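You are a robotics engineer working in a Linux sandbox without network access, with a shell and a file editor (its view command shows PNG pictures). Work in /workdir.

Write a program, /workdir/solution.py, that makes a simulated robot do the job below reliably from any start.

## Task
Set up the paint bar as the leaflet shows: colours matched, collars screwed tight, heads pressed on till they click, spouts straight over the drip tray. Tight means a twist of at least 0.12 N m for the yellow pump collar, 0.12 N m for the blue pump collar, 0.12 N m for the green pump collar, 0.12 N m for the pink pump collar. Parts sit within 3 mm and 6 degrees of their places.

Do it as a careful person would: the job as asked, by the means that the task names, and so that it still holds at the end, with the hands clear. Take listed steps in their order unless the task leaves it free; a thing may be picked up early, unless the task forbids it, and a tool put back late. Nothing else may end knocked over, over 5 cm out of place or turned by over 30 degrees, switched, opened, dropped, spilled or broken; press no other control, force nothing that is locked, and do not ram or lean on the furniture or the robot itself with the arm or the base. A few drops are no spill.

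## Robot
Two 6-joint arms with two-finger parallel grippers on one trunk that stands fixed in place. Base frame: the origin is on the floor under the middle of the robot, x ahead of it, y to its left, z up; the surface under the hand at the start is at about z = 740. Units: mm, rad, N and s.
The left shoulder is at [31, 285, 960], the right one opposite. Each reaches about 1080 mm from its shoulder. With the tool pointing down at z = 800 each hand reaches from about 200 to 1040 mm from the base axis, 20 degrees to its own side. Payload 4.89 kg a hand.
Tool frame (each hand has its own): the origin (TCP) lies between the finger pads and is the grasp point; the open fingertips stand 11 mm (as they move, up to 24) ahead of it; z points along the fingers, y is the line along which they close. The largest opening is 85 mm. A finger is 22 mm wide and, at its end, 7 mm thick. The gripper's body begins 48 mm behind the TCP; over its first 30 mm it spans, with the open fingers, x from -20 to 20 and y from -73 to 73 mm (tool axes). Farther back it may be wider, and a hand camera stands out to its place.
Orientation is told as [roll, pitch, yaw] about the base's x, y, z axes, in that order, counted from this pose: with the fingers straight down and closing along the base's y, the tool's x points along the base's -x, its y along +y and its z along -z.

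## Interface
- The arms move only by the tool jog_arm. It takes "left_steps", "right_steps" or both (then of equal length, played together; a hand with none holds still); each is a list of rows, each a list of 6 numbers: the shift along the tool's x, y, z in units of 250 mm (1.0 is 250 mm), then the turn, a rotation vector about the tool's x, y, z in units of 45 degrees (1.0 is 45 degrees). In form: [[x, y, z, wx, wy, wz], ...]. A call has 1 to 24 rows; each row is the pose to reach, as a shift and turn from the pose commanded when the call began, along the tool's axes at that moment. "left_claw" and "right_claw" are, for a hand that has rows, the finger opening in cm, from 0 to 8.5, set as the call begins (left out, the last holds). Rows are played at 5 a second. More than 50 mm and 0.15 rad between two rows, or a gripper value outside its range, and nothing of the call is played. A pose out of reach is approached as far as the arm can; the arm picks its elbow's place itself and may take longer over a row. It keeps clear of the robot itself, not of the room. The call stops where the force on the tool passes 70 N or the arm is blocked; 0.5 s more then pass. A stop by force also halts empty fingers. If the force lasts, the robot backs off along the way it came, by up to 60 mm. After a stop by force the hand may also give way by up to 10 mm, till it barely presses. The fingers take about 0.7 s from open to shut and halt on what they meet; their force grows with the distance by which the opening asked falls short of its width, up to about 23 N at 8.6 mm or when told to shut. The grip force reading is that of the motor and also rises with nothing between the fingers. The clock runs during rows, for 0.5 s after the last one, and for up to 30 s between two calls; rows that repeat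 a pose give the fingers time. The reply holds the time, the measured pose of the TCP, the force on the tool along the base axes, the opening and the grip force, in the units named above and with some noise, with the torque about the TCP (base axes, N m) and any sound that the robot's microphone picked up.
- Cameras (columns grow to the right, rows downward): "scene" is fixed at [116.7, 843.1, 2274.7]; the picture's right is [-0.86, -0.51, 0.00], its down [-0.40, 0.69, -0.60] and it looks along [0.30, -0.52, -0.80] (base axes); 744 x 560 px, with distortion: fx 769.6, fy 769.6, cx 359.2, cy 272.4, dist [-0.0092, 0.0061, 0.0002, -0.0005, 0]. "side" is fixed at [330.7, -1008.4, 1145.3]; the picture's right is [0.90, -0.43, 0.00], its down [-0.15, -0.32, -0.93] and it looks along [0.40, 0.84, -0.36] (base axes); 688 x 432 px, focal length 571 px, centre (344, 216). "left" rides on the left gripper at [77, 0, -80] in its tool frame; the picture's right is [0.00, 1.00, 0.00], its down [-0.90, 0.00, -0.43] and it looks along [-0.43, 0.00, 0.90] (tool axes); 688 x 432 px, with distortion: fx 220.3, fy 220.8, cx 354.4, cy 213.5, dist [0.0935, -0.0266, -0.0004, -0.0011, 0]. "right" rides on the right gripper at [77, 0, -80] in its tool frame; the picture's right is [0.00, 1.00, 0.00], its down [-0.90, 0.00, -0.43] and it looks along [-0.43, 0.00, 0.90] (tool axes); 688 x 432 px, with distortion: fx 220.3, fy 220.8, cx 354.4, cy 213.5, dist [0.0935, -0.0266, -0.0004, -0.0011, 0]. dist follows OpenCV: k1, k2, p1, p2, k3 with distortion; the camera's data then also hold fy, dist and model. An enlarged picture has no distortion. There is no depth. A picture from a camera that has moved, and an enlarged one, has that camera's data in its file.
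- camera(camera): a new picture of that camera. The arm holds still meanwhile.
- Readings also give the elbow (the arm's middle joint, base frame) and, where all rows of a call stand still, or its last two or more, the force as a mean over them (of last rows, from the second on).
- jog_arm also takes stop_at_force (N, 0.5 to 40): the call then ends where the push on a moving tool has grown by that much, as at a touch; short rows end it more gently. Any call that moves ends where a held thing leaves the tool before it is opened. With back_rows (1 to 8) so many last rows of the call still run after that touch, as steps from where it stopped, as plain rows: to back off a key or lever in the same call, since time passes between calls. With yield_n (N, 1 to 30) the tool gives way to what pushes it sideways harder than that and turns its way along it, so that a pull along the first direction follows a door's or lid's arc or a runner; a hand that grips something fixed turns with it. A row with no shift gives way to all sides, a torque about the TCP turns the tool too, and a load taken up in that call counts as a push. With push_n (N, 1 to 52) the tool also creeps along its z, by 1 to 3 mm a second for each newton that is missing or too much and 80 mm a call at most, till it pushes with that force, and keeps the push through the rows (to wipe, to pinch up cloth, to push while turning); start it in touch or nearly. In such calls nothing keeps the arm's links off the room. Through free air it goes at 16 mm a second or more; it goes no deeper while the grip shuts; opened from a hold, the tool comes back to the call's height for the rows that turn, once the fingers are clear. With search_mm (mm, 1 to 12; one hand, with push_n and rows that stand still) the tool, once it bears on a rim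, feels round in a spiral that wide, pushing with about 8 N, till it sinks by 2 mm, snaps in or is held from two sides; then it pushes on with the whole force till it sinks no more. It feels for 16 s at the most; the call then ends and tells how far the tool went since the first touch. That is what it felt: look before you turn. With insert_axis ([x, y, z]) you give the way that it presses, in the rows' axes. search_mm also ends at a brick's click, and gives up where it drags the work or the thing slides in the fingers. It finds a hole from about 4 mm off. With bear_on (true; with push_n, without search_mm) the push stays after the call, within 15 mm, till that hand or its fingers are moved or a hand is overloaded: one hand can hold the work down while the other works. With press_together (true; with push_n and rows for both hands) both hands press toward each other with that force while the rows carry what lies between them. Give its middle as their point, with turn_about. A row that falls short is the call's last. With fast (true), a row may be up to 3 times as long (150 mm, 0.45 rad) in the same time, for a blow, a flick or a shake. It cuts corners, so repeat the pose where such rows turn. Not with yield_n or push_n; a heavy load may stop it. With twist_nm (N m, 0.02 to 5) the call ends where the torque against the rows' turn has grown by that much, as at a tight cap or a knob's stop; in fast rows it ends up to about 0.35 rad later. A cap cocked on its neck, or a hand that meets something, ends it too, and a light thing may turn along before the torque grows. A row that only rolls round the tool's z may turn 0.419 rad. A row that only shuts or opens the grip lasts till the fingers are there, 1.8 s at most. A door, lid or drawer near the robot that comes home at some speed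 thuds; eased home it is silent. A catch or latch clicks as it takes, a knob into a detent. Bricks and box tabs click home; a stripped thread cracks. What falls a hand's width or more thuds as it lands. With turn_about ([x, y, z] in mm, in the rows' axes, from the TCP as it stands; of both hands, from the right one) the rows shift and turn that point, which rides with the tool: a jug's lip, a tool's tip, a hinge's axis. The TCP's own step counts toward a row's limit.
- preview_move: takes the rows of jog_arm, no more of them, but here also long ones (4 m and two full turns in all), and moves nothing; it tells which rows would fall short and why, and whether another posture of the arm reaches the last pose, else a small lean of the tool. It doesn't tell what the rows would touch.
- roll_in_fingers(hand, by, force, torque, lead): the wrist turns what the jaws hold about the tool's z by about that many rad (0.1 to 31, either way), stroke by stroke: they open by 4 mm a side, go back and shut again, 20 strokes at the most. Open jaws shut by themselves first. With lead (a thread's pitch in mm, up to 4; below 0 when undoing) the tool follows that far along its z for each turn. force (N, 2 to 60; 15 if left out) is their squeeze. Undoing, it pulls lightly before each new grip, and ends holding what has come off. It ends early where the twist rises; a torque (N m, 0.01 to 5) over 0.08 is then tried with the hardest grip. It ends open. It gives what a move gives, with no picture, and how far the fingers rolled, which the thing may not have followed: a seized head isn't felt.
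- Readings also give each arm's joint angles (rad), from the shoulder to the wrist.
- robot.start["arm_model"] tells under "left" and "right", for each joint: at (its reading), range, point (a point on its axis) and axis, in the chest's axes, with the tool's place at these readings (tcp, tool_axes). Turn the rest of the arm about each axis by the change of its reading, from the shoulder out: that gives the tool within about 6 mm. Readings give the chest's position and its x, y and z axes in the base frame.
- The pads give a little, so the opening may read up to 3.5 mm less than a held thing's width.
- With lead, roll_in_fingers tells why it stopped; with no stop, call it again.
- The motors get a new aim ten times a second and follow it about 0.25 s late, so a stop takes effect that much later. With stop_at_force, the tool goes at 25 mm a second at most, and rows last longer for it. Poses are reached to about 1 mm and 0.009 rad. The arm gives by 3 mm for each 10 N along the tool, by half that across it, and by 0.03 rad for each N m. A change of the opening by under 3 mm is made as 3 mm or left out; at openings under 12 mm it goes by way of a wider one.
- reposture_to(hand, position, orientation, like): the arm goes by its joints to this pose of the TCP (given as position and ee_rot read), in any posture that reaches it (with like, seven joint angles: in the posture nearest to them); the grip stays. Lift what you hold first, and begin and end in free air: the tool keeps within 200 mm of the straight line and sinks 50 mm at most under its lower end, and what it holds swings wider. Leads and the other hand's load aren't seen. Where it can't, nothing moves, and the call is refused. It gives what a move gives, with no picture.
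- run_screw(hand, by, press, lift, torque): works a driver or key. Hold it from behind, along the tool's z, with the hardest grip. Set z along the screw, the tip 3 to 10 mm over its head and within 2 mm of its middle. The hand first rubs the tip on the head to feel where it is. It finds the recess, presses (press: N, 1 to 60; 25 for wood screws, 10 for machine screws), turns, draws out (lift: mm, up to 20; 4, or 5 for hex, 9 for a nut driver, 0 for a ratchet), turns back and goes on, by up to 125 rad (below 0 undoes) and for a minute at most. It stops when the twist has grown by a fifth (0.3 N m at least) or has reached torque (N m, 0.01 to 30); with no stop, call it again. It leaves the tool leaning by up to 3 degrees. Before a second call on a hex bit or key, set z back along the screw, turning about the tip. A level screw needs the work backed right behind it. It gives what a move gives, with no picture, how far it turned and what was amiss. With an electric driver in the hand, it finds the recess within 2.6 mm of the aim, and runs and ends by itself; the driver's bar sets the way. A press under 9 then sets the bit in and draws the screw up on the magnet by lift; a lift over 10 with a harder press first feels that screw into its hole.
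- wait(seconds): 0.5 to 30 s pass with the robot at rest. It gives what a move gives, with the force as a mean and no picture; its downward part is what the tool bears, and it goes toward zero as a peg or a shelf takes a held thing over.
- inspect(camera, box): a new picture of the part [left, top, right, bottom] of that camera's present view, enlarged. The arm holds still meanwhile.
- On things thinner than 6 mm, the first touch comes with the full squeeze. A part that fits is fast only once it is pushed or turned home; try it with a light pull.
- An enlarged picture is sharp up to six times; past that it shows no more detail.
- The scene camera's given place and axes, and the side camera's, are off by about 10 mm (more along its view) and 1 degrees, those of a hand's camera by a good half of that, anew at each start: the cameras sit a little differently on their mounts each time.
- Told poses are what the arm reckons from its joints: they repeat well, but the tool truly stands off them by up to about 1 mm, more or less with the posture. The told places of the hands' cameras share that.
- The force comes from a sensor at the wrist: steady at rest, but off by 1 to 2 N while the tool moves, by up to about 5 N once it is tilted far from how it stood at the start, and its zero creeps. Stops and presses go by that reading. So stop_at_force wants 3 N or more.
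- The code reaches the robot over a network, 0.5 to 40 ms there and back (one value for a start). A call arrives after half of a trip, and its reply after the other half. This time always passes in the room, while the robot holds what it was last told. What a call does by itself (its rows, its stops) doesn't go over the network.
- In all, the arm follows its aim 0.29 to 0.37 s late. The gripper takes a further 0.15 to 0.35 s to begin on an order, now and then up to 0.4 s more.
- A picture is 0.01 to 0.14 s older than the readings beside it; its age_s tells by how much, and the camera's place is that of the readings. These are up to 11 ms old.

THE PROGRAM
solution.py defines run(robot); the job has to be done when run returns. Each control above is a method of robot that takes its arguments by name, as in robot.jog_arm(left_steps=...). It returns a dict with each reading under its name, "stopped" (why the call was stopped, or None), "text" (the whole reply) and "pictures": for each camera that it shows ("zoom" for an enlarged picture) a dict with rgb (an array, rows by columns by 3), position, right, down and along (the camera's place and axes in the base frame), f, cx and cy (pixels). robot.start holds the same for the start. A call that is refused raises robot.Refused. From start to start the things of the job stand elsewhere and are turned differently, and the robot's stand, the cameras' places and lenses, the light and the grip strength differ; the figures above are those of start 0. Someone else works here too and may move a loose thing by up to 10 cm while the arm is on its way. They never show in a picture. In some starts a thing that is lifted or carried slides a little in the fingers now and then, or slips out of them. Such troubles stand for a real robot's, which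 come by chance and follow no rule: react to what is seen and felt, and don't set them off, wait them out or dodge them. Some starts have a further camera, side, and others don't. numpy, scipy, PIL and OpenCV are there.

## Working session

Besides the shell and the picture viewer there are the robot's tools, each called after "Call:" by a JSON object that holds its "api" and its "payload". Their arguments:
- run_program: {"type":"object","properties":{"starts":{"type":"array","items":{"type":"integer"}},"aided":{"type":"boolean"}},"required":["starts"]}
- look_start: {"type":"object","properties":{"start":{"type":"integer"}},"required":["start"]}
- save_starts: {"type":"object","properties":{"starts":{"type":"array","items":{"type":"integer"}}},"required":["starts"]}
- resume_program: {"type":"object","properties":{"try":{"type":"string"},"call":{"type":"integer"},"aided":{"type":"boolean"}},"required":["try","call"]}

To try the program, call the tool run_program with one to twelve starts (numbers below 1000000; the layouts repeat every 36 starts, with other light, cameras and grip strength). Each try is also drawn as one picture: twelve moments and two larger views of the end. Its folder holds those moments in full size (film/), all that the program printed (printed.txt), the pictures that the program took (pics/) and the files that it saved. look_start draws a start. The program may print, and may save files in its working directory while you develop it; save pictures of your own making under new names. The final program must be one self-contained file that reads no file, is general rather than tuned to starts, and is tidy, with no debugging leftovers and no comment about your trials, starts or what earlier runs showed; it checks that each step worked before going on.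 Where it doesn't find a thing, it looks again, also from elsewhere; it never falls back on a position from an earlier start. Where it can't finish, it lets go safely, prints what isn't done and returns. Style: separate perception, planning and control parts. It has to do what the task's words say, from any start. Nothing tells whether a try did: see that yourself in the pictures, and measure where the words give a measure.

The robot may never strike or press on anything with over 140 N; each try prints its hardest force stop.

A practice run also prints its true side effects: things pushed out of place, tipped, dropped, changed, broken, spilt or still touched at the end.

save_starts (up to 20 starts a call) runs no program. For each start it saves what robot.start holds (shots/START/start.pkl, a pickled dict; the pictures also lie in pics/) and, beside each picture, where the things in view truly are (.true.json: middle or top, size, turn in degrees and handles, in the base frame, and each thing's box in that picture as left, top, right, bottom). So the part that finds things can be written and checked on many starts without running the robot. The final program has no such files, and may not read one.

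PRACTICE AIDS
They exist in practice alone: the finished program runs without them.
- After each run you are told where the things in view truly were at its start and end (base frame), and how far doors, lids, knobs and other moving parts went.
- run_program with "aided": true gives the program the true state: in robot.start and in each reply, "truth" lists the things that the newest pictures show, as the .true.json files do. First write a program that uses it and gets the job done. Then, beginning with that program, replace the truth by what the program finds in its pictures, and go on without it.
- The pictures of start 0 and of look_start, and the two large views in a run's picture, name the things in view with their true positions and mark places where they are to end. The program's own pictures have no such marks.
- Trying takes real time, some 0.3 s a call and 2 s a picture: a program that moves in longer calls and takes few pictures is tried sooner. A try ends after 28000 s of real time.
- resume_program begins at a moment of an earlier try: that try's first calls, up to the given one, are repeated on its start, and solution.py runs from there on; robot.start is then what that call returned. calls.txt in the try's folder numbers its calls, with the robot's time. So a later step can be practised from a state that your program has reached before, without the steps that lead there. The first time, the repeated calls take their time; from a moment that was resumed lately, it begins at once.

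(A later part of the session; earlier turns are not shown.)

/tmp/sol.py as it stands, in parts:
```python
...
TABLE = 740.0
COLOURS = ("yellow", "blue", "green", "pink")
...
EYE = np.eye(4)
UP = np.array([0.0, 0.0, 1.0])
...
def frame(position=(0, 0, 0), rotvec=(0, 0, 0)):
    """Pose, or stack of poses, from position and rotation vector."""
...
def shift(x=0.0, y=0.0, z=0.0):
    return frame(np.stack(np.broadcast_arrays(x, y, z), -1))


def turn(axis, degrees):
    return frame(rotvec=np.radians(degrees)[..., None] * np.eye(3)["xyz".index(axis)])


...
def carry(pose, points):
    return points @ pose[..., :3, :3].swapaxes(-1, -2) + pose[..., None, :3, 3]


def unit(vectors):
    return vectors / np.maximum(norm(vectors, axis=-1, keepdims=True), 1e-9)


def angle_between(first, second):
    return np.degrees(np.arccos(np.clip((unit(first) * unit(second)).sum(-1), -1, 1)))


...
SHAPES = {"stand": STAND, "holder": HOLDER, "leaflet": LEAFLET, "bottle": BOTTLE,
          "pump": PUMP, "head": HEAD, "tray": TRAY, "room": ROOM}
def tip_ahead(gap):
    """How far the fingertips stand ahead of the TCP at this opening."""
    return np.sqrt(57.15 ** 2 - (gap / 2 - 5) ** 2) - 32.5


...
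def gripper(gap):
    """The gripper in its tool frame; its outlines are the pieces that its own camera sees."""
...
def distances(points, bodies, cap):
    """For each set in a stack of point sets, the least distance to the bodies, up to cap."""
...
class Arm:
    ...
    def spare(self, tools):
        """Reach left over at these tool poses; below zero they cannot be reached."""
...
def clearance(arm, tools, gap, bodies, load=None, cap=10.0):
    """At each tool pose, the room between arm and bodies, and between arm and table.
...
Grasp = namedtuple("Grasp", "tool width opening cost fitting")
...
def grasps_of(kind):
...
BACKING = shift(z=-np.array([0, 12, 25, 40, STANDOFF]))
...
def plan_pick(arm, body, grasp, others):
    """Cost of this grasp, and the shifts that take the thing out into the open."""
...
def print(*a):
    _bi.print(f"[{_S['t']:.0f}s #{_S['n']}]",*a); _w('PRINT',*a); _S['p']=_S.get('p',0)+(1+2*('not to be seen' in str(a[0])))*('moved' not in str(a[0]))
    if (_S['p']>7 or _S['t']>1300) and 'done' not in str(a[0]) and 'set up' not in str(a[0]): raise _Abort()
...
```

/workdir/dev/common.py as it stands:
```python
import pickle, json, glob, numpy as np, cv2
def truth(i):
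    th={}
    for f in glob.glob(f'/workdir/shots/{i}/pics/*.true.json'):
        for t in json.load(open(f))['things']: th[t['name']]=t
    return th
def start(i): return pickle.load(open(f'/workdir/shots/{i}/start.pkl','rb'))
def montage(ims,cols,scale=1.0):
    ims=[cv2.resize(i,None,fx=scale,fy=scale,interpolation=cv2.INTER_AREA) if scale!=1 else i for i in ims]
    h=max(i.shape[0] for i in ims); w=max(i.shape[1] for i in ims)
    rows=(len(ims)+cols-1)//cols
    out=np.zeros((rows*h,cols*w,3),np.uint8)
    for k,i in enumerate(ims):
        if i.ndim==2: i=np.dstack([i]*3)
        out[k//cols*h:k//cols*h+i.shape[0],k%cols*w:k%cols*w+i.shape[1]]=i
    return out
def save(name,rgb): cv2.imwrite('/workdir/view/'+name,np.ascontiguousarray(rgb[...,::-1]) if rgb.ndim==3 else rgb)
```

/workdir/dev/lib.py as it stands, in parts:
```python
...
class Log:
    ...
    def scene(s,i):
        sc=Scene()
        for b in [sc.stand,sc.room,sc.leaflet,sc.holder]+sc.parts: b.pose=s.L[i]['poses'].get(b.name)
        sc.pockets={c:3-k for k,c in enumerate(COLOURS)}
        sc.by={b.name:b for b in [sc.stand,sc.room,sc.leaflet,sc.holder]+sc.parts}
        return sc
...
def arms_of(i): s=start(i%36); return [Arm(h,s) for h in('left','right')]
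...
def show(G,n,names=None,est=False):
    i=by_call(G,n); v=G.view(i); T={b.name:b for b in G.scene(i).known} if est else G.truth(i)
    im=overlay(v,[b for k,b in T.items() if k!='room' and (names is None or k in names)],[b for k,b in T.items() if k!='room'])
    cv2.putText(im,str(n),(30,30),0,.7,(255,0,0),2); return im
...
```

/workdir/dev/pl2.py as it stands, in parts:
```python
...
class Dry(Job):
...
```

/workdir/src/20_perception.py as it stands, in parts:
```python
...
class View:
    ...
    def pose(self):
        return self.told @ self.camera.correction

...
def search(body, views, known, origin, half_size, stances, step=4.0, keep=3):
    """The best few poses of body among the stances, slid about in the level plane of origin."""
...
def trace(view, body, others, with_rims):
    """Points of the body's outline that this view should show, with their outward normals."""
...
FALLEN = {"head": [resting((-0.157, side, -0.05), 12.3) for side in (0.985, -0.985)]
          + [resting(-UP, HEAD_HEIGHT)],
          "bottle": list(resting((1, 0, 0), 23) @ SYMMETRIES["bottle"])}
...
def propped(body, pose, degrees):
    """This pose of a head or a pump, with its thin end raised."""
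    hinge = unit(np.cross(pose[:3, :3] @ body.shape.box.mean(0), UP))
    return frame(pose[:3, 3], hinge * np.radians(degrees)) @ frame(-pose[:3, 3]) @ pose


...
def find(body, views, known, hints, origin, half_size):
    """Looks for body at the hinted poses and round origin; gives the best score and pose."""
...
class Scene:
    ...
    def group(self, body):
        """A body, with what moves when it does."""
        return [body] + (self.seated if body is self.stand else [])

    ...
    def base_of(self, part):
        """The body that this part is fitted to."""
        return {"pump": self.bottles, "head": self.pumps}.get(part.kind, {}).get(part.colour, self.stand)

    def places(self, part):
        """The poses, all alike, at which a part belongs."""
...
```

```bash
cd /workdir && cat > /tmp/a.py <<'E'
exec(open('/workdir/dev/lib.py').read())
G=Log('031_start1003')
ims=[show(G,554,est=True),show(G,558,est=True)]
G=Log('031_start1041'); n=[l['n'] for l in G.L]; print(n[-20:])
ims+= [show(G,n[-3],est=True),show(G,n[-6],est=True)]
save('a1.png',montage(ims,2))
E
python /tmp/a.py; cat runs/031_start1041/printed.txt; cat runs/031_start1037/printed.txt; grep -n "head" runs/031_start1041/trace.txt | tail -30 | cut -c1-220
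```

```text
[445, 447, 448, 454, 462, 464, 470, 473, 474, 483, 485, 488, 489, 495, 502, 504, 510, 512, 514, 516]
[217s #110] the blue pump is gone
[877s #445] something has moved at the pink head
[931s #479] the right hand was stopped on its way: stopped in row 11 (right hand): the held thing left the tool; the commanded pose is now the measured one
[1082s #517] Not done: blue head
wall 5238 cpu 4085 views 87
[177s #81] the green bottle is not seen at its place
[221s #106] the right hand was stopped on its way: stopped in row 7 (right hand): the held thing left the tool; the commanded pose is now the measured one
[523s #255] something has moved at the green pump
[638s #314] something has moved at the yellow pump
[745s #369] the tray did not come along
[916s #472] the right hand was stopped on its way: stopped in row 12 (right hand): the held thing left the tool; the commanded pose is now the measured one
[927s #480] something has moved at the yellow head
[931s #482] something has moved at the yellow head
[1135s #533] Not done: yellow head
wall 5424 cpu 4271 views 104
728: 913.9 #470 seat blue head <right w24/42 c2.8 place-lean 15 exit [ 0.  0. 49.] goal [890.7  -1.7 862.2]>
729: 913.9 #470  pick blue head <right w24/42 c2.8 place-lean 15 exit [ 0.  0. 49.] goal [890.7  -1.7 862.2]>
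733: 921.0 #473   confirm blue head 0.87 q=0.87 [ 815.7 -549.   740.1]/[-0.  -0.   5.6] est-true [0.1 0.3 0.3] true [839.0, -547.0, 750.0] yaw 96.0 tilt 0
735: 921.0 #474   sideup blue head est tilt 0 same 0.91 over 0.78 est-true [0.1 0.3 0.3] true [839.0, -547.0, 750.0] yaw 96.0 tilt 0
742: 931.1 #479 recover blue head
746: 933.8 #481 look_for blue head
751: 941.6 #485  locate blue head True q=0.83 [ 946.6 -357.8  766.9]/[ 134.6 -118.1   -2.3] est-true [ 0.4 -0.  -1.5] true [949.0, -381.0, 758.0] yaw -174.0 tilt 180
752: 941.6 #485  seating blue head False [360.5 -94.8 178.3   1.6]
753: 941.6 #485 seat green head <right w24/42 c3.8 place-lean 15 exit [ 0.  0. 49.] goal [890.9 -79.7 862.1]>
754: 941.6 #485  pick green head <right w24/42 c3.8 place-lean 15 exit [ 0.  0. 49.] goal [890.9 -79.7 862.1]>
758: 948.3 #488   confirm green head 0.79 q=0.79 [ 869.5 -293.5  740. ]/[-0.  -0.  98.6] est-true [-0.1 -0.2  0.2] true [866.0, -270.0, 750.0] yaw -171.0 tilt 0
760: 948.3 #489   sideup green head est tilt 0 same 0.90 over 0.68 est-true [-0.1 -0.2  0.2] true [866.0, -270.0, 750.0] yaw -171.0 tilt 0
766: 959.8 #494  insert green head
767: 959.8 #494   line_up green head
769: 959.8 #495    in_hand green head q=0.81 [ 0.4 -0.6 -0.2]/[-1.2 -0.8 -3.7] d [ 0.1 -0.2 -0.2] est-true [0.3 0.3 0.1] true [867.0, -81.0, 908.0] yaw -86.0 tilt 0
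781: 974.3 #502  confirm green head 0.63 q=0.55 [891.2 -79.5 861.5]/[   0.3   -0.1 -179.6] est-true [ 0.7  0.3 -0.4] true [867.0, -80.0, 872.0] yaw -90.0 tilt 0
782: 974.3 #502  seating green head True [ 0.8 -0.6  0.2  0.3]
783: 974.3 #502 straighten green head
795: 984.1 #510  confirm green head 0.63 q=0.45 [891.  -80.  861.8]/[  -0.9   -0.3 -179.6] est-true [ 0.6 -0.1  0.3] true [867.0, -80.0, 872.0] yaw -90.0 tilt 0
796: 984.1 #510  seating green head True [ 0.5 -0.4  0.6  0.3]
801:1015.7 #512  confirm yellow head 0.74 q=0.53 [890.3  76.8 862.8]/[ -0.9   0.1 180. ] est-true [-0.3 -0.2  0.7] true [867.0, 77.0, 872.0] yaw -90.0 tilt 1
802:1015.7 #512  confirm green head 0.67 q=0.50 [890.5 -79.8 861.7]/[  -0.7   -0.3 -179.8] est-true [0.1 0.1 0.1] true [867.0, -80.0, 872.0] yaw -90.0 tilt 0
803:1015.7 #512  confirm pink head 0.72 q=0.46 [ 891.1 -157.7  862.1]/[   1.2    0.6 -179.8] est-true [-0.5  0.1 -0. ] true [868.0, -158.0, 872.0] yaw -90.0 tilt 1
808:1046.8 #514  confirm yellow head 0.75 q=0.52 [890.2  76.7 862.7]/[ -1.    0.1 180. ] est-true [-0.4 -0.2  0.7] true [867.0, 77.0, 872.0] yaw -90.0 tilt 1
809:1046.8 #514  confirm green head 0.64 q=0.50 [890.5 -79.8 861.6]/[  -0.7   -0.3 -179.7] est-true [ 0.   0.1 -0. ] true [867.0, -80.0, 872.0] yaw -90.0 tilt 0
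810:1046.8 #514  confirm pink head 0.73 q=0.47 [ 891.1 -157.7  862. ]/[   1.3    0.5 -179.6] est-true [-0.6  0.  -0.1] true [868.0, -158.0, 872.0] yaw -90.0 tilt 1
815:1077.8 #516  confirm yellow head 0.74 q=0.56 [890.5  76.8 862.9]/[ -1.   0. 180.] est-true [-0.1 -0.2  0.8] true [867.0, 77.0, 872.0] yaw -90.0 tilt 1
816:1077.8 #516  confirm green head 0.65 q=0.48 [890.8 -79.9 861.7]/[  -0.7   -0.3 -179.7] est-true [0.4 0.  0.1] true [867.0, -80.0, 872.0] yaw -90.0 tilt 0
817:1077.8 #516  confirm pink head 0.72 q=0.45 [ 891.3 -157.8  862.2]/[   1.3    0.4 -179.8] est-true [-0.3  0.1  0.1] true [868.0, -158.0, 872.0] yaw -90.0 tilt 1
821:1082.1 #517 PRINT Not done: blue head
```

View /workdir/view/a1.png

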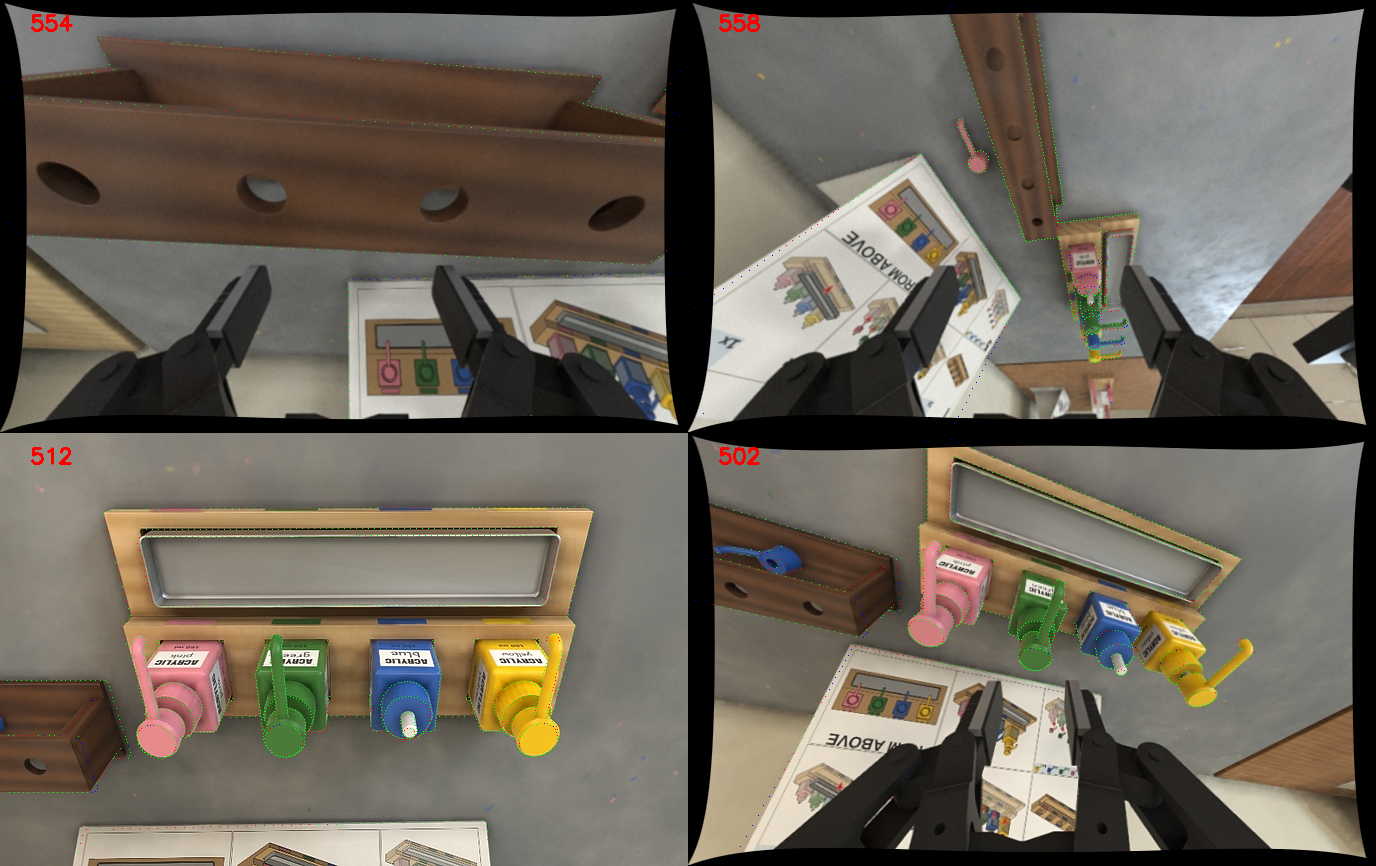

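```bash
cd /workdir && cat > /tmp/a.py <<'E'
exec(open('/workdir/dev/lib.py').read())
G=Log('031_start1037')
n=[l['n'] for l in G.L]; print(n[-25:])
ims=[show(G,k,est=True) for k in (476,478,480,482) if k in n]
save('a1.png',montage(ims,2))
for run,name in (('031_start1037','yellow head'),('031_start1041','blue head')):
    G=Log(run); sc=G.scene(len(G.L)-1); b=sc.by[name]; arms=arms_of(int(run[-4:]))
    print(run,b.pose[:3,3],b.pose[:3,0],b.pose[:3,2], 'in stand',(inv(sc.stand.pose)@b.pose)[:3,3])
    others=sc.others(b)
    from collections import Counter
    C=Counter(); t=time.time()
    for g in grasps_of('head'):
        tool=b.pose@g.tool
        if tool[2,2]>-0.45: continue
        for arm in arms:
            tools=tool@BACKING
            if arm.spare(tools).min()<0: continue
            room,h=(v.min() for v in clearance(arm,tools,g.opening,others))
            self_=distances(carry(tool @ BACKING, gripper(round(g.opening)).skin), [b], 2).min()
            m=min(room,h,self_)
            if m>-2.5: print(arm.name,g.width,g.opening,g.cost,'lean %.0f room %.1f h %.1f self %.1f'%(angle_between(tool[:3,2],-UP),room,h,self_),plan_pick(arm,b,g,others)[0])
    print(time.time()-t,len(grasps_of('head')))
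E
python /tmp/a.py; grep -n "yellow head" runs/031_start1037/trace.txt | tail -22 | cut -c1-220
```

```text
[442, 449, 456, 458, 464, 466, 467, 476, 478, 480, 482, 484, 485, 491, 498, 500, 503, 504, 510, 517, 519, 526, 528, 530, 532]
031_start1037 [ 806.8  -181.04  752.3 ] [-0.99 -0.03 -0.16] [-0.03  1.   -0.05] in stand [  -1.94 -192.14   11.47]
right 7 15 10.0 lean 27 room -1.9 h -1.9 self -0.4 inf
0.40216827392578125 802
031_start1041 [ 946.59 -357.8   766.89] [ 0.13 -0.99 -0.01] [-0.03  0.   -1.  ] in stand [  87.5  -317.64   26.79]
right 71 82 2 lean 43 room -2.2 h 11.1 self 2.0 inf
0.22519350051879883 802
41:  44.1 # 25  locate yellow head True q=0.80 [ 817.2 -185.9  740.3]/[  -0.    -0.  -101.2] est-true [-0.4  1.   0.5] true [813.0, -210.0, 750.0] yaw -11.0 tilt 0
763: 924.1 #478 seat yellow head <right w24/42 c3.6 place-lean 30 exit [ 0.  0. 49.] goal [841.5 128.4 861.6]>
764: 924.1 #478  pick yellow head <right w24/42 c3.6 place-lean 30 exit [ 0.  0. 49.] goal [841.5 128.4 861.6]>
767: 927.0 #480   confirm yellow head 0.00 q=0.19 [ 817.2 -185.9  740.3]/[  -0.    -0.  -101.2] est-true [ 29.6 -37.    2.5] true [783.0, -172.0, 748.0] yaw 164.0 tilt 93
768: 927.0 #480   locate yellow head True q=0.50 [ 806.6 -168.4  740. ]/[   0.     0.  -160.8] est-true [ 1.4 -4.2  2.2] true [783.0, -172.0, 748.0] yaw 164.0 tilt 93
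769: 927.0 #480 PRINT something has moved at the yellow head
770: 927.0 #480 relay yellow head <right w7/15 c11.0 place-lean 0 exit [ 0.  0. 49.] goal [640.1  31.6 740. ]>
771: 927.0 #480  pick yellow head <right w7/15 c11.0 place-lean 0 exit [ 0.  0. 49.] goal [640.1  31.6 740. ]>
774: 931.4 #482   confirm yellow head 0.00 q=0.28 [ 806.6 -168.4  740. ]/[   0.     0.  -160.8] est-true [ 1.4 -4.2  2.2] true [783.0, -172.0, 748.0] yaw 164.0 tilt 93
775: 931.4 #482   locate yellow head True q=0.72 [ 806.8 -181.   752.3]/[-11.6 126.2 120.3] est-true [0.3 0.4 0.1] true [783.0, -172.0, 748.0] yaw 164.0 tilt 93
776: 931.4 #482 PRINT something has moved at the yellow head
876:1135.4 #533 PRINT Not done: yellow head
```

View /workdir/view/a1.png

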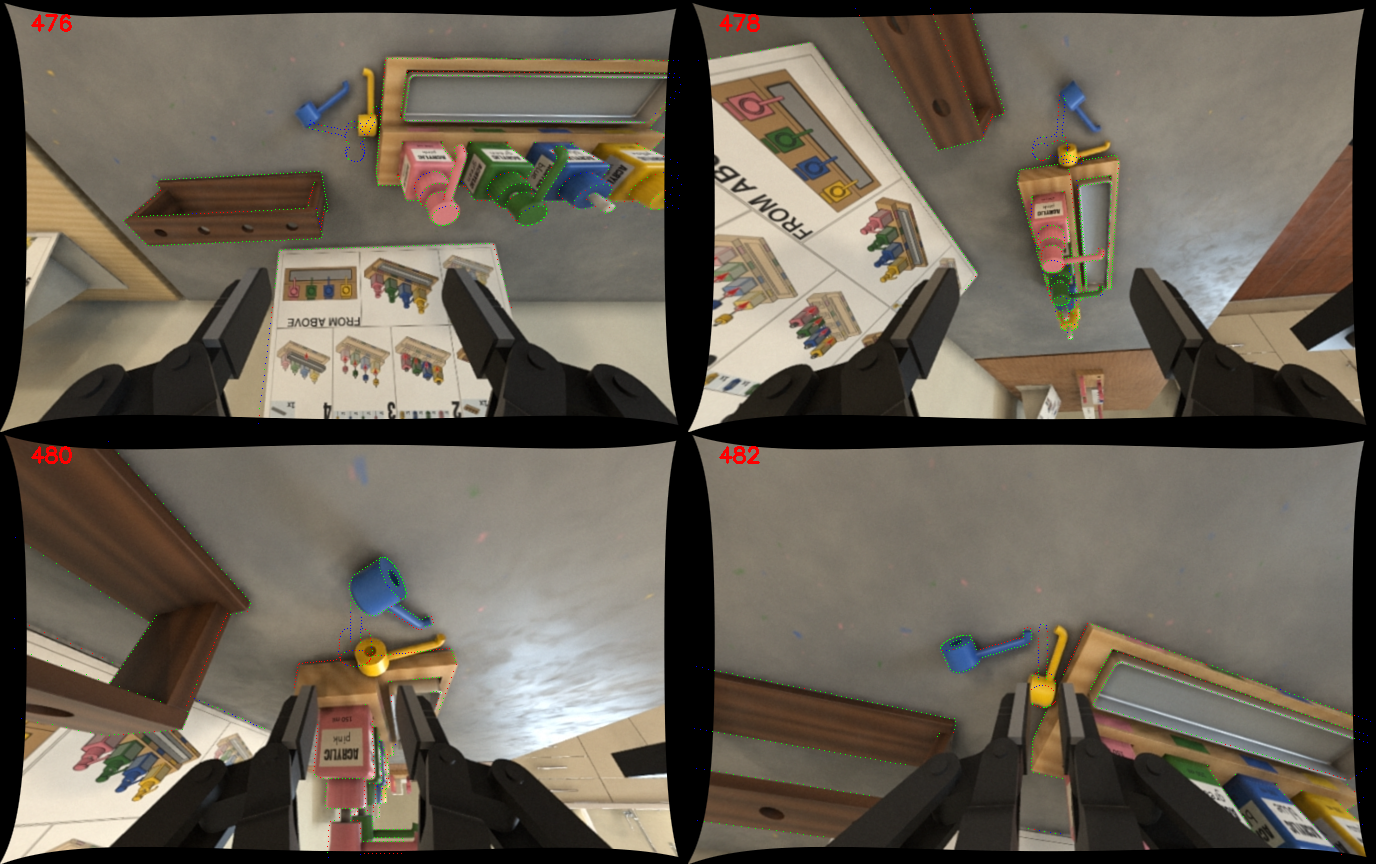

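```bash
cd /workdir && cat dev/pl5.py | head -40; cat dev/ed.py; grep -h -B1 -A8 "held thing left\|did not come\|slipped out" runs/0[23]*/trace.txt | grep -c . ; python - <<'E'
import glob,re
# where did heads land after natural or induced drops
for f in sorted(glob.glob('/workdir/runs/*/trace.txt')):
    L=open(f).read().split('\n')
    for i,l in enumerate(L):
        m=re.search(r'recover (\w+ head)',l)
        if m:
            for k in L[i:i+120]:
                if 'locate '+m.group(1)+' True' in k and 'true' in k:
                    print(f.split('/')[3],m.group(1),k[k.find(' true'):]); break
E
```

```text
# heads fallen into the tray: is there a pick?
exec(open('/workdir/dev/pl2.py').read().split("_pr=print")[0])
OUT=[]
def case(seed):
    rng=np.random.default_rng(seed); j=Dry(int(rng.choice([0,1,3,9,29,31]))); sc=j.scene
    col=COLOURS[rng.integers(4)]
    for p in sc.parts:
        if p.kind!='head' or p.colour!=col and rng.uniform()<.6: p.pose=sc.places(p)[0]; sc.seated.append(p)
    h=sc.heads[col]; T=sc.tray.pose
    for _ in range(200):
        k=rng.integers(4); st=([EYE]+FALLEN['head'])[k]; yaw=rng.choice([90,270])+rng.normal()*rng.choice([12,50])
        base=T@shift(rng.uniform(-8,8),rng.uniform(-125,125),2)@turn('z',yaw)@st
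        for up in range(0,50,3):
            P=propped(h,base,up); sk=carry(P,HEAD.skin); P=shift(z=T[2,3]+2.2-sk[:,2].min())@P
            if distances(carry(P,HEAD.skin)[None],sc.others(h),2)[0]>0: h.pose=P; return j,h,(['up','side','side','over'][k],round(yaw%180),up,sum(p.kind=='head' for p in sc.seated))
if __name__=='__main__':
  for seed in map(int,sys.argv[1:]) if sys.argv[1:] else range(40):
    j,h,d=case(seed); t0=time.time()
    spot=free_spots(h,j.scene.known)[0]
    poses=np.concatenate([rests_at(h,spot,s).reshape(-1,4,4) for s in RESTS['head']])
    p=plan_transfer(h,Target(poses,40,(),False),j.arms,j.scene.known)
    print(seed,d,(inv(j.scene.stand.pose)@h.pose)[:3,3].round(),p and desc(p,h),'%.1fs'%(time.time()-t0),flush=True)
def edit(p,*pairs):
    p='/workdir/'+p; s=open(p).read()
    for a,b in zip(pairs[::2],pairs[1::2]):
        assert s.count(a)==1,(p,a,s.count(a))
        s=s.replace(a,b)
    open(p,'w').write(s)
def between(p,a,b,new):
    """replace from the start of a up to (not including) b"""
    p='/workdir/'+p; s=open(p).read(); assert s.count(a)==1,(a,s.count(a))
    i=s.index(a); j=s.index(b,i+len(a)) if b else len(s)
    open(p,'w').write(s[:i]+new+s[j:])
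M,P,L,C,J='src/10_models.py','src/20_perception.py','src/30_planning.py','src/40_control.py','src/50_job.py'
416
012_start0 green head  true [717.0, -79.0, 872.0] yaw -90.0 tilt 1
012_start0 yellow head  true [718.0, 78.0, 872.0] yaw -90.0 tilt 0
012_start0 blue head  true [717.0, -1.0, 873.0] yaw -90.0 tilt 1
012_start0 blue head  true [717.0, -1.0, 873.0] yaw -90.0 tilt 1
012_start17 pink head  true [668.0, -108.0, 872.0] yaw -90.0 tilt 1
012_start17 pink head  true [668.0, -108.0, 872.0] yaw -90.0 tilt 1
012_start17 pink head  true [668.0, -108.0, 872.0] yaw -90.0 tilt 1
012_start17 pink head  true [668.0, -108.0, 872.0] yaw -90.0 tilt 1
012_start17 pink head  true [668.0, -108.0, 872.0] yaw -90.0 tilt 1
012_start3 green head  true [717.0, -79.0, 872.0] yaw -90.0 tilt 1
012_start3 green head  true [717.0, -79.0, 872.0] yaw -90.0 tilt 1
012_start3 green head  true [717.0, -79.0, 872.0] yaw -90.0 tilt 1
012_start3 green head  true [717.0, -79.0, 872.0] yaw -90.0 tilt 1
012_start3 green head  true [717.0, -79.0, 872.0] yaw -90.0 tilt 1
013_start25 green head  true [680.0, 111.0, 750.0] yaw -95.0 tilt 180
013_start25 yellow head  true [550.0, 136.0, 750.0] yaw 17.0 tilt 180
013_start25 green head  true [620.0, -1.0, 750.0] yaw 29.0 tilt 180
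013_start25 green head  true [620.0, -1.0, 750.0] yaw 60.0 tilt 180
013_start25 blue head  true [818.0, 149.0, 873.0] yaw -90.0 tilt 2
013_start31 yellow head  true [867.0, 77.0, 872.0] yaw -90.0 tilt 1
013_start4 green head  true [818.0, 21.0, 872.0] yaw -90.0 tilt 0
013_start4 yellow head  true [817.0, 177.0, 872.0] yaw -90.0 tilt 1
013_start4 pink head  true [817.0, -57.0, 872.0] yaw -90.0 tilt 0
014_start31 green head  true [715.0, -56.0, 750.0] yaw -52.0 tilt 0
014_start31 pink head  true [624.0, -45.0, 750.0] yaw -27.0 tilt 0
014_start31 pink head  true [564.0, 83.0, 750.0] yaw -148.0 tilt 0
015_start16 yellow head  true [469.0, -367.0, 748.0] yaw -96.0 tilt 93
015_start16 yellow head  true [529.0, -9.0, 748.0] yaw -70.0 tilt 93
015_start3 pink head  true [481.0, -126.0, 748.0] yaw 74.0 tilt 93
015_start3 pink head  true [471.0, -128.0, 748.0] yaw 82.0 tilt 93
015_start30 blue head  true [634.0, 33.0, 758.0] yaw -174.0 tilt 92
015_start30 blue head  true [631.0, 33.0, 758.0] yaw -171.0 tilt 93
015_start30 blue head  true [626.0, 32.0, 757.0] yaw -171.0 tilt 93
015_start30 blue head  true [624.0, 32.0, 756.0] yaw 177.0 tilt 90
015_start30 blue head  true [563.0, 103.0, 748.0] yaw -43.0 tilt 93
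015_start30 blue head  true [570.0, 102.0, 748.0] yaw -44.0 tilt 93
015_start30 blue head  true [578.0, 100.0, 748.0] yaw -45.0 tilt 93
015_start30 blue head  true [585.0, 100.0, 748.0] yaw -51.0 tilt 93
016_start15 pink head  true [407.0, 8.0, 748.0] yaw 53.0 tilt 93
016_start30 pink head  true [501.0, 21.0, 748.0] yaw -136.0 tilt 93
017_start21 yellow head  true [576.0, -47.0, 750.0] yaw -34.0 tilt 0
017_start5 blue head  true [441.0, -442.0, 748.0] yaw 33.0 tilt 93
018_start16 pink head  true [958.0, -371.0, 750.0] yaw -108.0 tilt 180
019_start42 pink head  true [563.0, -139.0, 750.0] yaw 157.0 tilt 0
022_start90 blue head  true [592.0, -156.0, 750.0] yaw 117.0 tilt 0
023_start107 yellow head  true [646.0, -97.0, 750.0] yaw -135.0 tilt 0
023_start45 pink head  true [664.0, -264.0, 750.0] yaw 32.0 tilt 0
023_start73 blue head  true [637.0, -444.0, 750.0] yaw 145.0 tilt 180
023_start73 green head  true [911.0, 10.0, 750.0] yaw 66.0 tilt 0
025_start110 blue head  true [480.0, -452.0, 750.0] yaw -62.0 tilt 0
025_start116 yellow head  true [470.0, -34.0, 750.0] yaw -58.0 tilt 0
025_start124 green head  true [848.0, -58.0, 750.0] yaw 116.0 tilt 0
027_start142 blue head  true [842.0, -356.0, 750.0] yaw 169.0 tilt 0
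027_start142 blue head  true [821.0, -461.0, 750.0] yaw 172.0 tilt 180
027_start142 blue head  true [822.0, -460.0, 750.0] yaw 172.0 tilt 180
027_start144 yellow head  true [657.0, -574.0, 750.0] yaw 15.0 tilt 0
027_start144 yellow head  true [691.0, 237.0, 748.0] yaw -60.0 tilt 93
027_start144 yellow head  true [673.0, -58.0, 763.0] yaw -171.0 tilt 180
027_start145 blue head  true [798.0, -248.0, 752.0] yaw -121.0 tilt 93
027_start146 green head  true [450.0, -86.0, 750.0] yaw -22.0 tilt 0
027_start146 blue head  true [458.0, -473.0, 750.0] yaw -47.0 tilt 0
027_start151 green head  true [768.0, -28.0, 750.0] yaw -73.0 tilt 180
027_start151 green head  true [506.0, 118.0, 748.0] yaw 125.0 tilt 93
031_start1003 blue head  true [873.0, -269.0, 750.0] yaw -90.0 tilt 180
031_start1037 blue head  true [782.0, -223.0, 748.0] yaw 105.0 tilt 93
031_start1041 blue head  true [949.0, -381.0, 758.0] yaw -174.0 tilt 180
```

```bash
cd /workdir && cp -r src /tmp/src_031 && cat > dev/pl7.py <<'E'
# things fallen near their carry path: is there a pick, and a plan?
exec(open('/workdir/dev/pl2.py').read().split("_pr=print")[0])
OUT=[]
def case(seed,kind='head'):
    rng=np.random.default_rng(seed); j=Dry(int(rng.integers(36))); sc=j.scene
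    col=COLOURS[rng.integers(4)]; order=['bottle','pump','tray','head']
    for p in sc.parts:
        base=sc.base_of(p)
        if order.index(p.kind)<order.index(kind) or p.kind==kind and p.colour!=col and rng.uniform()<.5: p.pose=sc.places(p)[0]; sc.seated.append(p); j.fastened.add(p); j.straightened.add(p); j.missing.discard(p)
    h={'head':sc.heads,'pump':sc.pumps,'bottle':sc.bottles}[kind][col]; j.missing.discard(h)
    a=(h.pose if h.pose is not None else sc.holder.pose)[:2,3]; b=sc.places(h)[0][:2,3]; others=sc.others(h); skin=h.shape.skin
    stances={'head':[EYE]+FALLEN['head'],'pump':[shift(z=16.5)@turn('y',90)],'bottle':[EYE]+FALLEN['bottle'][:2]}[kind]
    com=np.array({'head':(6,0,11),'pump':(0,0,-2),'bottle':(0,0,42)}[kind])
    def free(P): return distances(carry(P,skin)[None],others,2)[0]>0
    for _ in range(3000):
        xy=a+(b-a)*rng.uniform()+rng.normal(size=2)*50; k=rng.integers(len(stances))
        base=shift(*xy,0)@turn('z',rng.uniform(0,360))@stances[k]
        for z in (0,8,10.9,16,36):
            sup=np.r_[carry(base,com)[0][:2],TABLE+z-1][None,None]
            if z and distances(sup,others,2)[0]>0: continue
            for up in (range(0,45,4) if kind!='bottle' else (0,)):
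                P=propped(h,base,up) if up else base; P=shift(z=TABLE+z+.2-carry(P,skin)[:,2].min())@P
                if free(P):
                    if not z and not up and rng.uniform()<.5:
                        d=unit(np.r_[rng.normal(size=2),0])
                        for _ in range(30):
                            if not free(frame(d*2)@P): break
                            P=frame(d*2)@P
                    if P[0,3]<400 or P[0,3]>sc.stand.pose[0,3]+200: break
                    h.pose=P; near=min(others,key=lambda o:distances(carry(P,skin)[None],[o],99)[0])
                    return j,h,f"{k} z{z} up{up} {near.name}:{distances(carry(P,skin)[None],[near],99)[0]:.0f} at {P[:2,3].round()} stand {(inv(sc.stand.pose)@P)[:2,3].round()}"
def old_pick(h,j,grasps):
    others=j.scene.others(h)
    return any(plan_pick(a,h,g,others)[0]<np.inf for g in grasps if h.pose[2,:3]@g.tool[:3,2]<-.45 for a in j.arms if a.spare(h.pose@g.tool@BACKING).min()>0)
if __name__=='__main__':
  kind=sys.argv[1]; bad=0
  for seed in range(int(sys.argv[2]),int(sys.argv[3])):
    j,h,d=case(seed,kind); t0=time.time()
    if not old_pick(h,j,grasps_of(kind)): bad+=1; print(seed,d,'%.1fs'%(time.time()-t0),flush=True)
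  print('bad',bad)
E
(python dev/pl7.py head 0 300 > /tmp/h.txt &  (python dev/pl7.py pump 0 150 > /tmp/p.txt; python dev/pl7.py bottle 0 150 > /tmp/b.txt); wait); cat /tmp/h.txt /tmp/p.txt /tmp/b.txt
```

```text
3 1 z0 up0 pink head:1 at [ 828. -289.] stand [  19. -299.] 0.4s
14 0 z0 up4 holder:1 at [ 899. -341.] stand [ 140. -251.] 0.3s
15 1 z0 up0 stand:1 at [ 950. -145.] stand [  91. -105.] 0.2s
33 3 z0 up0 holder:0 at [ 930. -237.] stand [  71. -197.] 0.3s
48 2 z0 up0 yellow head:0 at [ 772. -258.] stand [ -37. -318.] 0.7s
102 2 z8 up0 holder:0 at [ 801. -295.] stand [  92. -255.] 0.3s
121 3 z0 up0 stand:0 at [742. 103.] stand [83. -7.] 0.5s
123 0 z0 up0 stand:0 at [ 792. -213.] stand [  83. -173.] 0.6s
124 2 z8 up0 holder:0 at [ 957. -325.] stand [  98. -285.] 0.1s
125 2 z0 up0 holder:1 at [ 887. -310.] stand [ 178. -320.] 0.2s
130 3 z0 up0 stand:1 at [ 795. -136.] stand [ 86. -46.] 0.5s
132 0 z36 up0 stand:0 at [709.  90.] stand [ 0. 80.] 0.6s
134 3 z8 up36 holder:0 at [ 759. -255.] stand [ 100. -315.] 0.3s
151 2 z8 up28 holder:0 at [ 797. -354.] stand [  88. -264.] 0.3s
159 1 z0 up12 holder:3 at [1005. -427.] stand [ 146. -387.] 0.1s
166 0 z0 up32 stand:2 at [964. -49.] stand [105.  -9.] 0.2s
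179 1 z8 up0 holder:0 at [ 844. -251.] stand [  85. -261.] 0.3s
188 3 z36 up0 stand:0 at [756. -37.] stand [47.  3.] 0.4s
190 2 z10.9 up8 tray:0 at [ 721. -148.] stand [ -38. -108.] 0.4s
194 1 z8 up0 holder:0 at [ 957. -338.] stand [  98. -298.] 0.1s
203 0 z8 up0 holder:0 at [ 770. -222.] stand [ 111. -282.] 0.5s
212 1 z10.9 up0 tray:0 at [ 670. -148.] stand [ -39. -108.] 0.5s
215 3 z8 up0 holder:0 at [ 972. -303.] stand [ 113. -263.] 0.2s
216 0 z8 up0 holder:0 at [ 868. -361.] stand [ 109. -371.] 0.3s
231 0 z0 up0 leaflet:1 at [809. -31.] stand [200.   9.] 0.5s
234 1 z8 up0 holder:0 at [ 845. -276.] stand [ 136. -286.] 0.3s
244 2 z10.9 up28 stand:0 at [715.  79.] stand [-44.  69.] 0.4s
248 0 z0 up0 stand:1 at [ 736. -126.] stand [  27. -186.] 0.5s
249 0 z8 up0 holder:0 at [ 927. -198.] stand [ 118. -308.] 0.3s
269 0 z8 up0 holder:0 at [ 957. -391.] stand [  98. -351.] 0.3s
270 3 z8 up0 holder:0 at [ 871. -172.] stand [ 112. -282.] 0.3s
294 1 z0 up44 stand:0 at [917.  35.] stand [108. -25.] 0.3s
298 1 z8 up0 holder:0 at [ 776. -332.] stand [ 117. -342.] 0.3s
bad 33
1 0 z0 up28 pink pump:1 at [ 649. -248.] stand [ -10. -258.] 1.7s
3 0 z0 up0 holder:3 at [ 976. -311.] stand [ 167. -321.] 0.7s
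11 0 z8 up0 holder:0 at [ 974. -309.] stand [ 165. -369.] 0.6s
16 0 z8 up0 holder:0 at [ 893. -379.] stand [  84. -389.] 0.7s
43 0 z8 up0 holder:0 at [ 852. -223.] stand [ 143. -283.] 0.8s
66 0 z0 up0 leaflet:1 at [1003. -168.] stand [ 144. -128.] 0.4s
77 0 z8 up0 holder:0 at [ 764. -450.] stand [ 105. -410.] 0.8s
117 0 z0 up0 blue pump:0 at [ 846. -185.] stand [  37. -245.] 1.2s
118 0 z8 up0 holder:0 at [ 844. -322.] stand [  85. -332.] 0.9s
124 0 z8 up0 holder:0 at [ 943. -353.] stand [  84. -313.] 0.6s
135 0 z0 up16 pink pump:0 at [ 571. -274.] stand [ -88. -284.] 1.7s
136 0 z8 up0 holder:0 at [ 829. -270.] stand [  70. -280.] 0.8s
137 0 z0 up20 holder:0 at [ 677. -233.] stand [  18. -243.] 1.3s
142 0 z8 up0 holder:0 at [ 791. -360.] stand [  82. -320.] 1.0s
143 0 z0 up0 stand:0 at [ 950. -107.] stand [ 91. -67.] 0.8s
bad 15
19 1 z36 up0 stand:0 at [776.  -1.] stand [17. 39.] 0.0s
41 2 z0 up0 yellow pump:9 at [818.  68.] stand [109. -42.] 0.1s
112 1 z0 up0 tray:4 at [830. 143.] stand [ 71. 233.] 0.0s
bad 3
```

```bash
cd /workdir && cat > /tmp/imp.py <<'E'
@lru_cache(maxsize=None)
def odd_grasps(kind, count=24000):
    """Pinches from all directions at which both pads bear on opposite spots, for a thing that lies awkwardly."""
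    shape, chance = SHAPES[kind], np.random.default_rng(0)
    points = np.r_[shape.skin, np.concatenate([piece.corners[::3] for piece in shape.solids])].astype(np.float32)
    normals = shape.planes[chance.integers(len(shape.planes), size=count), chance.integers(22, size=count).clip(0, 17) , :3]
    ys = unit(normals + chance.normal(0, 0.08, (count, 3)))
    zs = unit(np.cross(ys, chance.normal(size=(count, 3))))
    axes = np.stack([np.cross(ys, zs), ys, zs], -1)
    spots = shape.skin[chance.integers(len(shape.skin), size=count)]
    tips = spots + np.einsum('nij,nj->ni',axes,chance.uniform((-8, 0, 2.5), (8, 0, 14), (count, 3)))
    grasps = []
    for rotation, tip in zip(axes, tips):
        local = (points - tip) @ rotation
        inset = np.minimum(11 - np.abs(local[:, 0]), -local[:, 2])
        between, firm = local[inset > -2], local[(inset > 2.4) & (local[:, 2] > -30)]
        if len(firm) < 3:
            continue
        low, high = firm[:, 1].min(), firm[:, 1].max()
        width = high - low
        if not 5 < width < 73 or np.ptp(between[:, 1]) > width + 1.5: continue
        sides = firm[firm[:, 1] < low + 1][:, None, ::2] - firm[firm[:, 1] > high - 1][:, ::2]
        if norm(sides, axis=-1).min() > 2 + 0.15 * width: continue
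        tool = frame(tip); tool[:3, :3] = rotation
        depth = -firm[firm[:, 1] < low + 1][:, 2].min()
        grasps.append(Grasp(tool @ shift(0, (low + high) / 2, -tip_ahead(width)), width, width + 7, 12 + max(7 - depth, 0), False))
    return grasps
def roomy(body, grasps, arms, others):
    """Quick sieve"""
    out=[]
    tools=body.pose@np.array([g.tool for g in grasps])
    ok=(tools[:,2,2]<-0.45)&np.any([np.minimum(a.spare(tools),a.spare(tools@BACKING[-1]))>0 for a in arms],0)
    ops=np.array([round(g.opening) for g in grasps])
    for op in np.unique(ops[ok]):
        idx=np.flatnonzero(ok&(ops==op))
        pts=carry(tools[idx],gripper(int(op)).skin)
        r=np.minimum(distances(pts,others+[body],2),pts[...,2].min(1)-TABLE)
        out+=[grasps[i] for i in idx[r>=.8]]
    return out
E
cat > /tmp/t.py <<'E'
exec(open('/workdir/dev/pl7.py').read().split("if __name__")[0]); exec(open('/tmp/imp.py').read())
from collections import Counter
kind=sys.argv[1]; t=time.time(); G=odd_grasps(kind); print(len(G),time.time()-t,sorted(Counter(round(g.width/4)*4 for g in G).items()))
for l in open('/tmp/%s.txt'%kind[0]):
    if l.startswith('bad'): break
    seed=int(l.split()[0]); j,h,d=case(seed,kind); t=time.time(); others=j.scene.others(h)
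    R=roomy(h,G,j.arms,others); t1=time.time()-t
    ok=[(plan_pick(a,h,g,others)[0],g) for g in R[:60] for a in j.arms]; ok=[o for o in ok if o[0]<np.inf]
    print(seed,d,len(R),len(ok),'%.1f %.1f'%(t1,time.time()-t),[(round(g.width),round(g.cost)) for c,g in ok[:5]],flush=True)
E
(python /tmp/t.py head > /tmp/1.txt & python /tmp/t.py pump > /tmp/2.txt; python /tmp/t.py bottle >> /tmp/2.txt; wait); cat /tmp/1.txt /tmp/2.txt
```

```text
10144 1.2335031032562256 [(4, 10), (8, 664), (12, 849), (16, 183), (20, 1389), (24, 2689), (28, 1195), (32, 615), (64, 1), (68, 417), (72, 2132)]
3 1 z0 up0 pink head:1 at [ 828. -289.] stand [  19. -299.] 350 0 0.5 0.8 []
14 0 z0 up4 holder:1 at [ 899. -341.] stand [ 140. -251.] 22 0 0.2 0.3 []
15 1 z0 up0 stand:1 at [ 950. -145.] stand [  91. -105.] 3 3 0.2 0.2 [(21, 14), (22, 12), (22, 12)]
33 3 z0 up0 holder:0 at [ 930. -237.] stand [  71. -197.] 4 3 0.2 0.2 [(25, 15), (26, 15), (26, 12)]
48 2 z0 up0 yellow head:0 at [ 772. -258.] stand [ -37. -318.] 271 0 0.3 0.7 []
102 2 z8 up0 holder:0 at [ 801. -295.] stand [  92. -255.] 1 0 0.4 0.4 []
121 3 z0 up0 stand:0 at [742. 103.] stand [83. -7.] 6 4 0.5 0.5 [(6, 15), (26, 12), (68, 12), (69, 12)]
123 0 z0 up0 stand:0 at [ 792. -213.] stand [  83. -173.] 19 14 0.3 0.4 [(25, 12), (25, 14), (25, 15), (25, 14), (26, 15)]
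124 2 z8 up0 holder:0 at [ 957. -325.] stand [  98. -285.] 0 0 0.1 0.1 []
125 2 z0 up0 holder:1 at [ 887. -310.] stand [ 178. -320.] 5 4 0.3 0.3 [(24, 12), (25, 12), (26, 12), (26, 14)]
130 3 z0 up0 stand:1 at [ 795. -136.] stand [ 86. -46.] 0 0 0.8 0.8 []
132 0 z36 up0 stand:0 at [709.  90.] stand [ 0. 80.] 15 21 0.3 0.4 [(24, 15), (24, 14), (24, 15), (24, 15), (24, 15)]
134 3 z8 up36 holder:0 at [ 759. -255.] stand [ 100. -315.] 2 0 0.4 0.4 []
151 2 z8 up28 holder:0 at [ 797. -354.] stand [  88. -264.] 0 0 0.3 0.3 []
159 1 z0 up12 holder:3 at [1005. -427.] stand [ 146. -387.] 5 0 0.1 0.1 []
166 0 z0 up32 stand:2 at [964. -49.] stand [105.  -9.] 1 0 0.2 0.2 []
179 1 z8 up0 holder:0 at [ 844. -251.] stand [  85. -261.] 7 5 0.3 0.3 [(13, 14), (13, 15), (13, 14), (13, 14), (14, 13)]
188 3 z36 up0 stand:0 at [756. -37.] stand [47.  3.] 28 44 0.4 0.7 [(5, 16), (5, 16), (6, 15), (6, 12), (6, 12)]
190 2 z10.9 up8 tray:0 at [ 721. -148.] stand [ -38. -108.] 90 39 0.4 0.7 [(12, 15), (13, 15), (13, 15), (13, 14), (13, 15)]
194 1 z8 up0 holder:0 at [ 957. -338.] stand [  98. -298.] 2 0 0.2 0.2 []
203 0 z8 up0 holder:0 at [ 770. -222.] stand [ 111. -282.] 4 1 0.4 0.5 [(70, 15)]
212 1 z10.9 up0 tray:0 at [ 670. -148.] stand [ -39. -108.] 13 8 0.6 0.7 [(25, 12), (25, 12), (25, 13), (26, 12), (26, 12)]
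215 3 z8 up0 holder:0 at [ 972. -303.] stand [ 113. -263.] 0 0 0.2 0.2 []
216 0 z8 up0 holder:0 at [ 868. -361.] stand [ 109. -371.] 0 0 0.2 0.2 []
231 0 z0 up0 leaflet:1 at [809. -31.] stand [200.   9.] 33 34 0.2 0.4 [(7, 15), (25, 13), (25, 13), (25, 15), (25, 15)]
234 1 z8 up0 holder:0 at [ 845. -276.] stand [ 136. -286.] 2 0 0.3 0.3 []
244 2 z10.9 up28 stand:0 at [715.  79.] stand [-44.  69.] 21 41 0.5 0.7 [(21, 12), (21, 12), (21, 12), (21, 12), (21, 12)]
248 0 z0 up0 stand:1 at [ 736. -126.] stand [  27. -186.] 19 14 0.3 0.4 [(25, 13), (25, 15), (25, 15), (26, 12), (26, 12)]
249 0 z8 up0 holder:0 at [ 927. -198.] stand [ 118. -308.] 0 0 0.2 0.2 []
269 0 z8 up0 holder:0 at [ 957. -391.] stand [  98. -351.] 0 0 0.2 0.2 []
270 3 z8 up0 holder:0 at [ 871. -172.] stand [ 112. -282.] 11 0 0.3 0.3 []
294 1 z0 up44 stand:0 at [917.  35.] stand [108. -25.] 0 0 0.2 0.2 []
298 1 z8 up0 holder:0 at [ 776. -332.] stand [ 117. -342.] 5 4 0.4 0.4 [(24, 12), (25, 13), (26, 13), (27, 12)]
11974 1.400212049484253 [(4, 1401), (8, 1507), (12, 49), (20, 293), (24, 11), (32, 6987), (36, 1718), (40, 3), (44, 5)]
1 0 z0 up28 pink pump:1 at [ 649. -248.] stand [ -10. -258.] 415 0 0.8 1.2 []
3 0 z0 up0 holder:3 at [ 976. -311.] stand [ 167. -321.] 1 0 0.2 0.3 []
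11 0 z8 up0 holder:0 at [ 974. -309.] stand [ 165. -369.] 2 2 0.2 0.3 [(6, 12), (6, 12)]
16 0 z8 up0 holder:0 at [ 893. -379.] stand [  84. -389.] 4 4 0.3 0.3 [(20, 15), (20, 14), (21, 13), (21, 12)]
43 0 z8 up0 holder:0 at [ 852. -223.] stand [ 143. -283.] 37 25 0.5 1.2 [(6, 14), (6, 12), (6, 12), (6, 12), (6, 12)]
66 0 z0 up0 leaflet:1 at [1003. -168.] stand [ 144. -128.] 4 3 0.1 0.1 [(6, 12), (33, 12), (33, 12)]
77 0 z8 up0 holder:0 at [ 764. -450.] stand [ 105. -410.] 82 7 0.4 1.1 [(5, 12), (6, 15), (6, 14), (6, 12), (6, 12)]
117 0 z0 up0 blue pump:0 at [ 846. -185.] stand [  37. -245.] 276 0 0.4 0.8 []
118 0 z8 up0 holder:0 at [ 844. -322.] stand [  85. -332.] 0 0 0.4 0.4 []
124 0 z8 up0 holder:0 at [ 943. -353.] stand [  84. -313.] 12 6 0.3 0.4 [(9, 12), (9, 13), (9, 13), (9, 14), (9, 12)]
135 0 z0 up16 pink pump:0 at [ 571. -274.] stand [ -88. -284.] 584 0 0.5 1.0 []
136 0 z8 up0 holder:0 at [ 829. -270.] stand [  70. -280.] 16 11 0.3 0.5 [(9, 12), (9, 12), (9, 12), (9, 13), (9, 14)]
137 0 z0 up20 holder:0 at [ 677. -233.] stand [  18. -243.] 170 18 0.5 1.3 [(9, 15), (9, 15), (20, 13), (20, 13), (20, 13)]
142 0 z8 up0 holder:0 at [ 791. -360.] stand [  82. -320.] 4 1 0.6 0.6 [(20, 12)]
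143 0 z0 up0 stand:0 at [ 950. -107.] stand [ 91. -67.] 1 0 0.3 0.3 []
4354 0.9521522521972656 [(12, 1), (20, 1), (24, 302), (32, 4), (36, 4), (40, 1), (44, 241), (48, 2145), (52, 224), (56, 14), (60, 840), (64, 577)]
19 1 z36 up0 stand:0 at [776.  -1.] stand [17. 39.] 198 88 0.2 0.6 [(23, 14), (24, 12), (24, 12), (24, 12), (24, 12)]
41 2 z0 up0 yellow pump:9 at [818.  68.] stand [109. -42.] 106 83 0.1 0.5 [(44, 15), (44, 15), (44, 15), (45, 15), (45, 15)]
112 1 z0 up0 tray:4 at [830. 143.] stand [ 71. 233.] 115 50 0.1 0.3 [(24, 12), (24, 12), (24, 12), (24, 12), (24, 12)]
```

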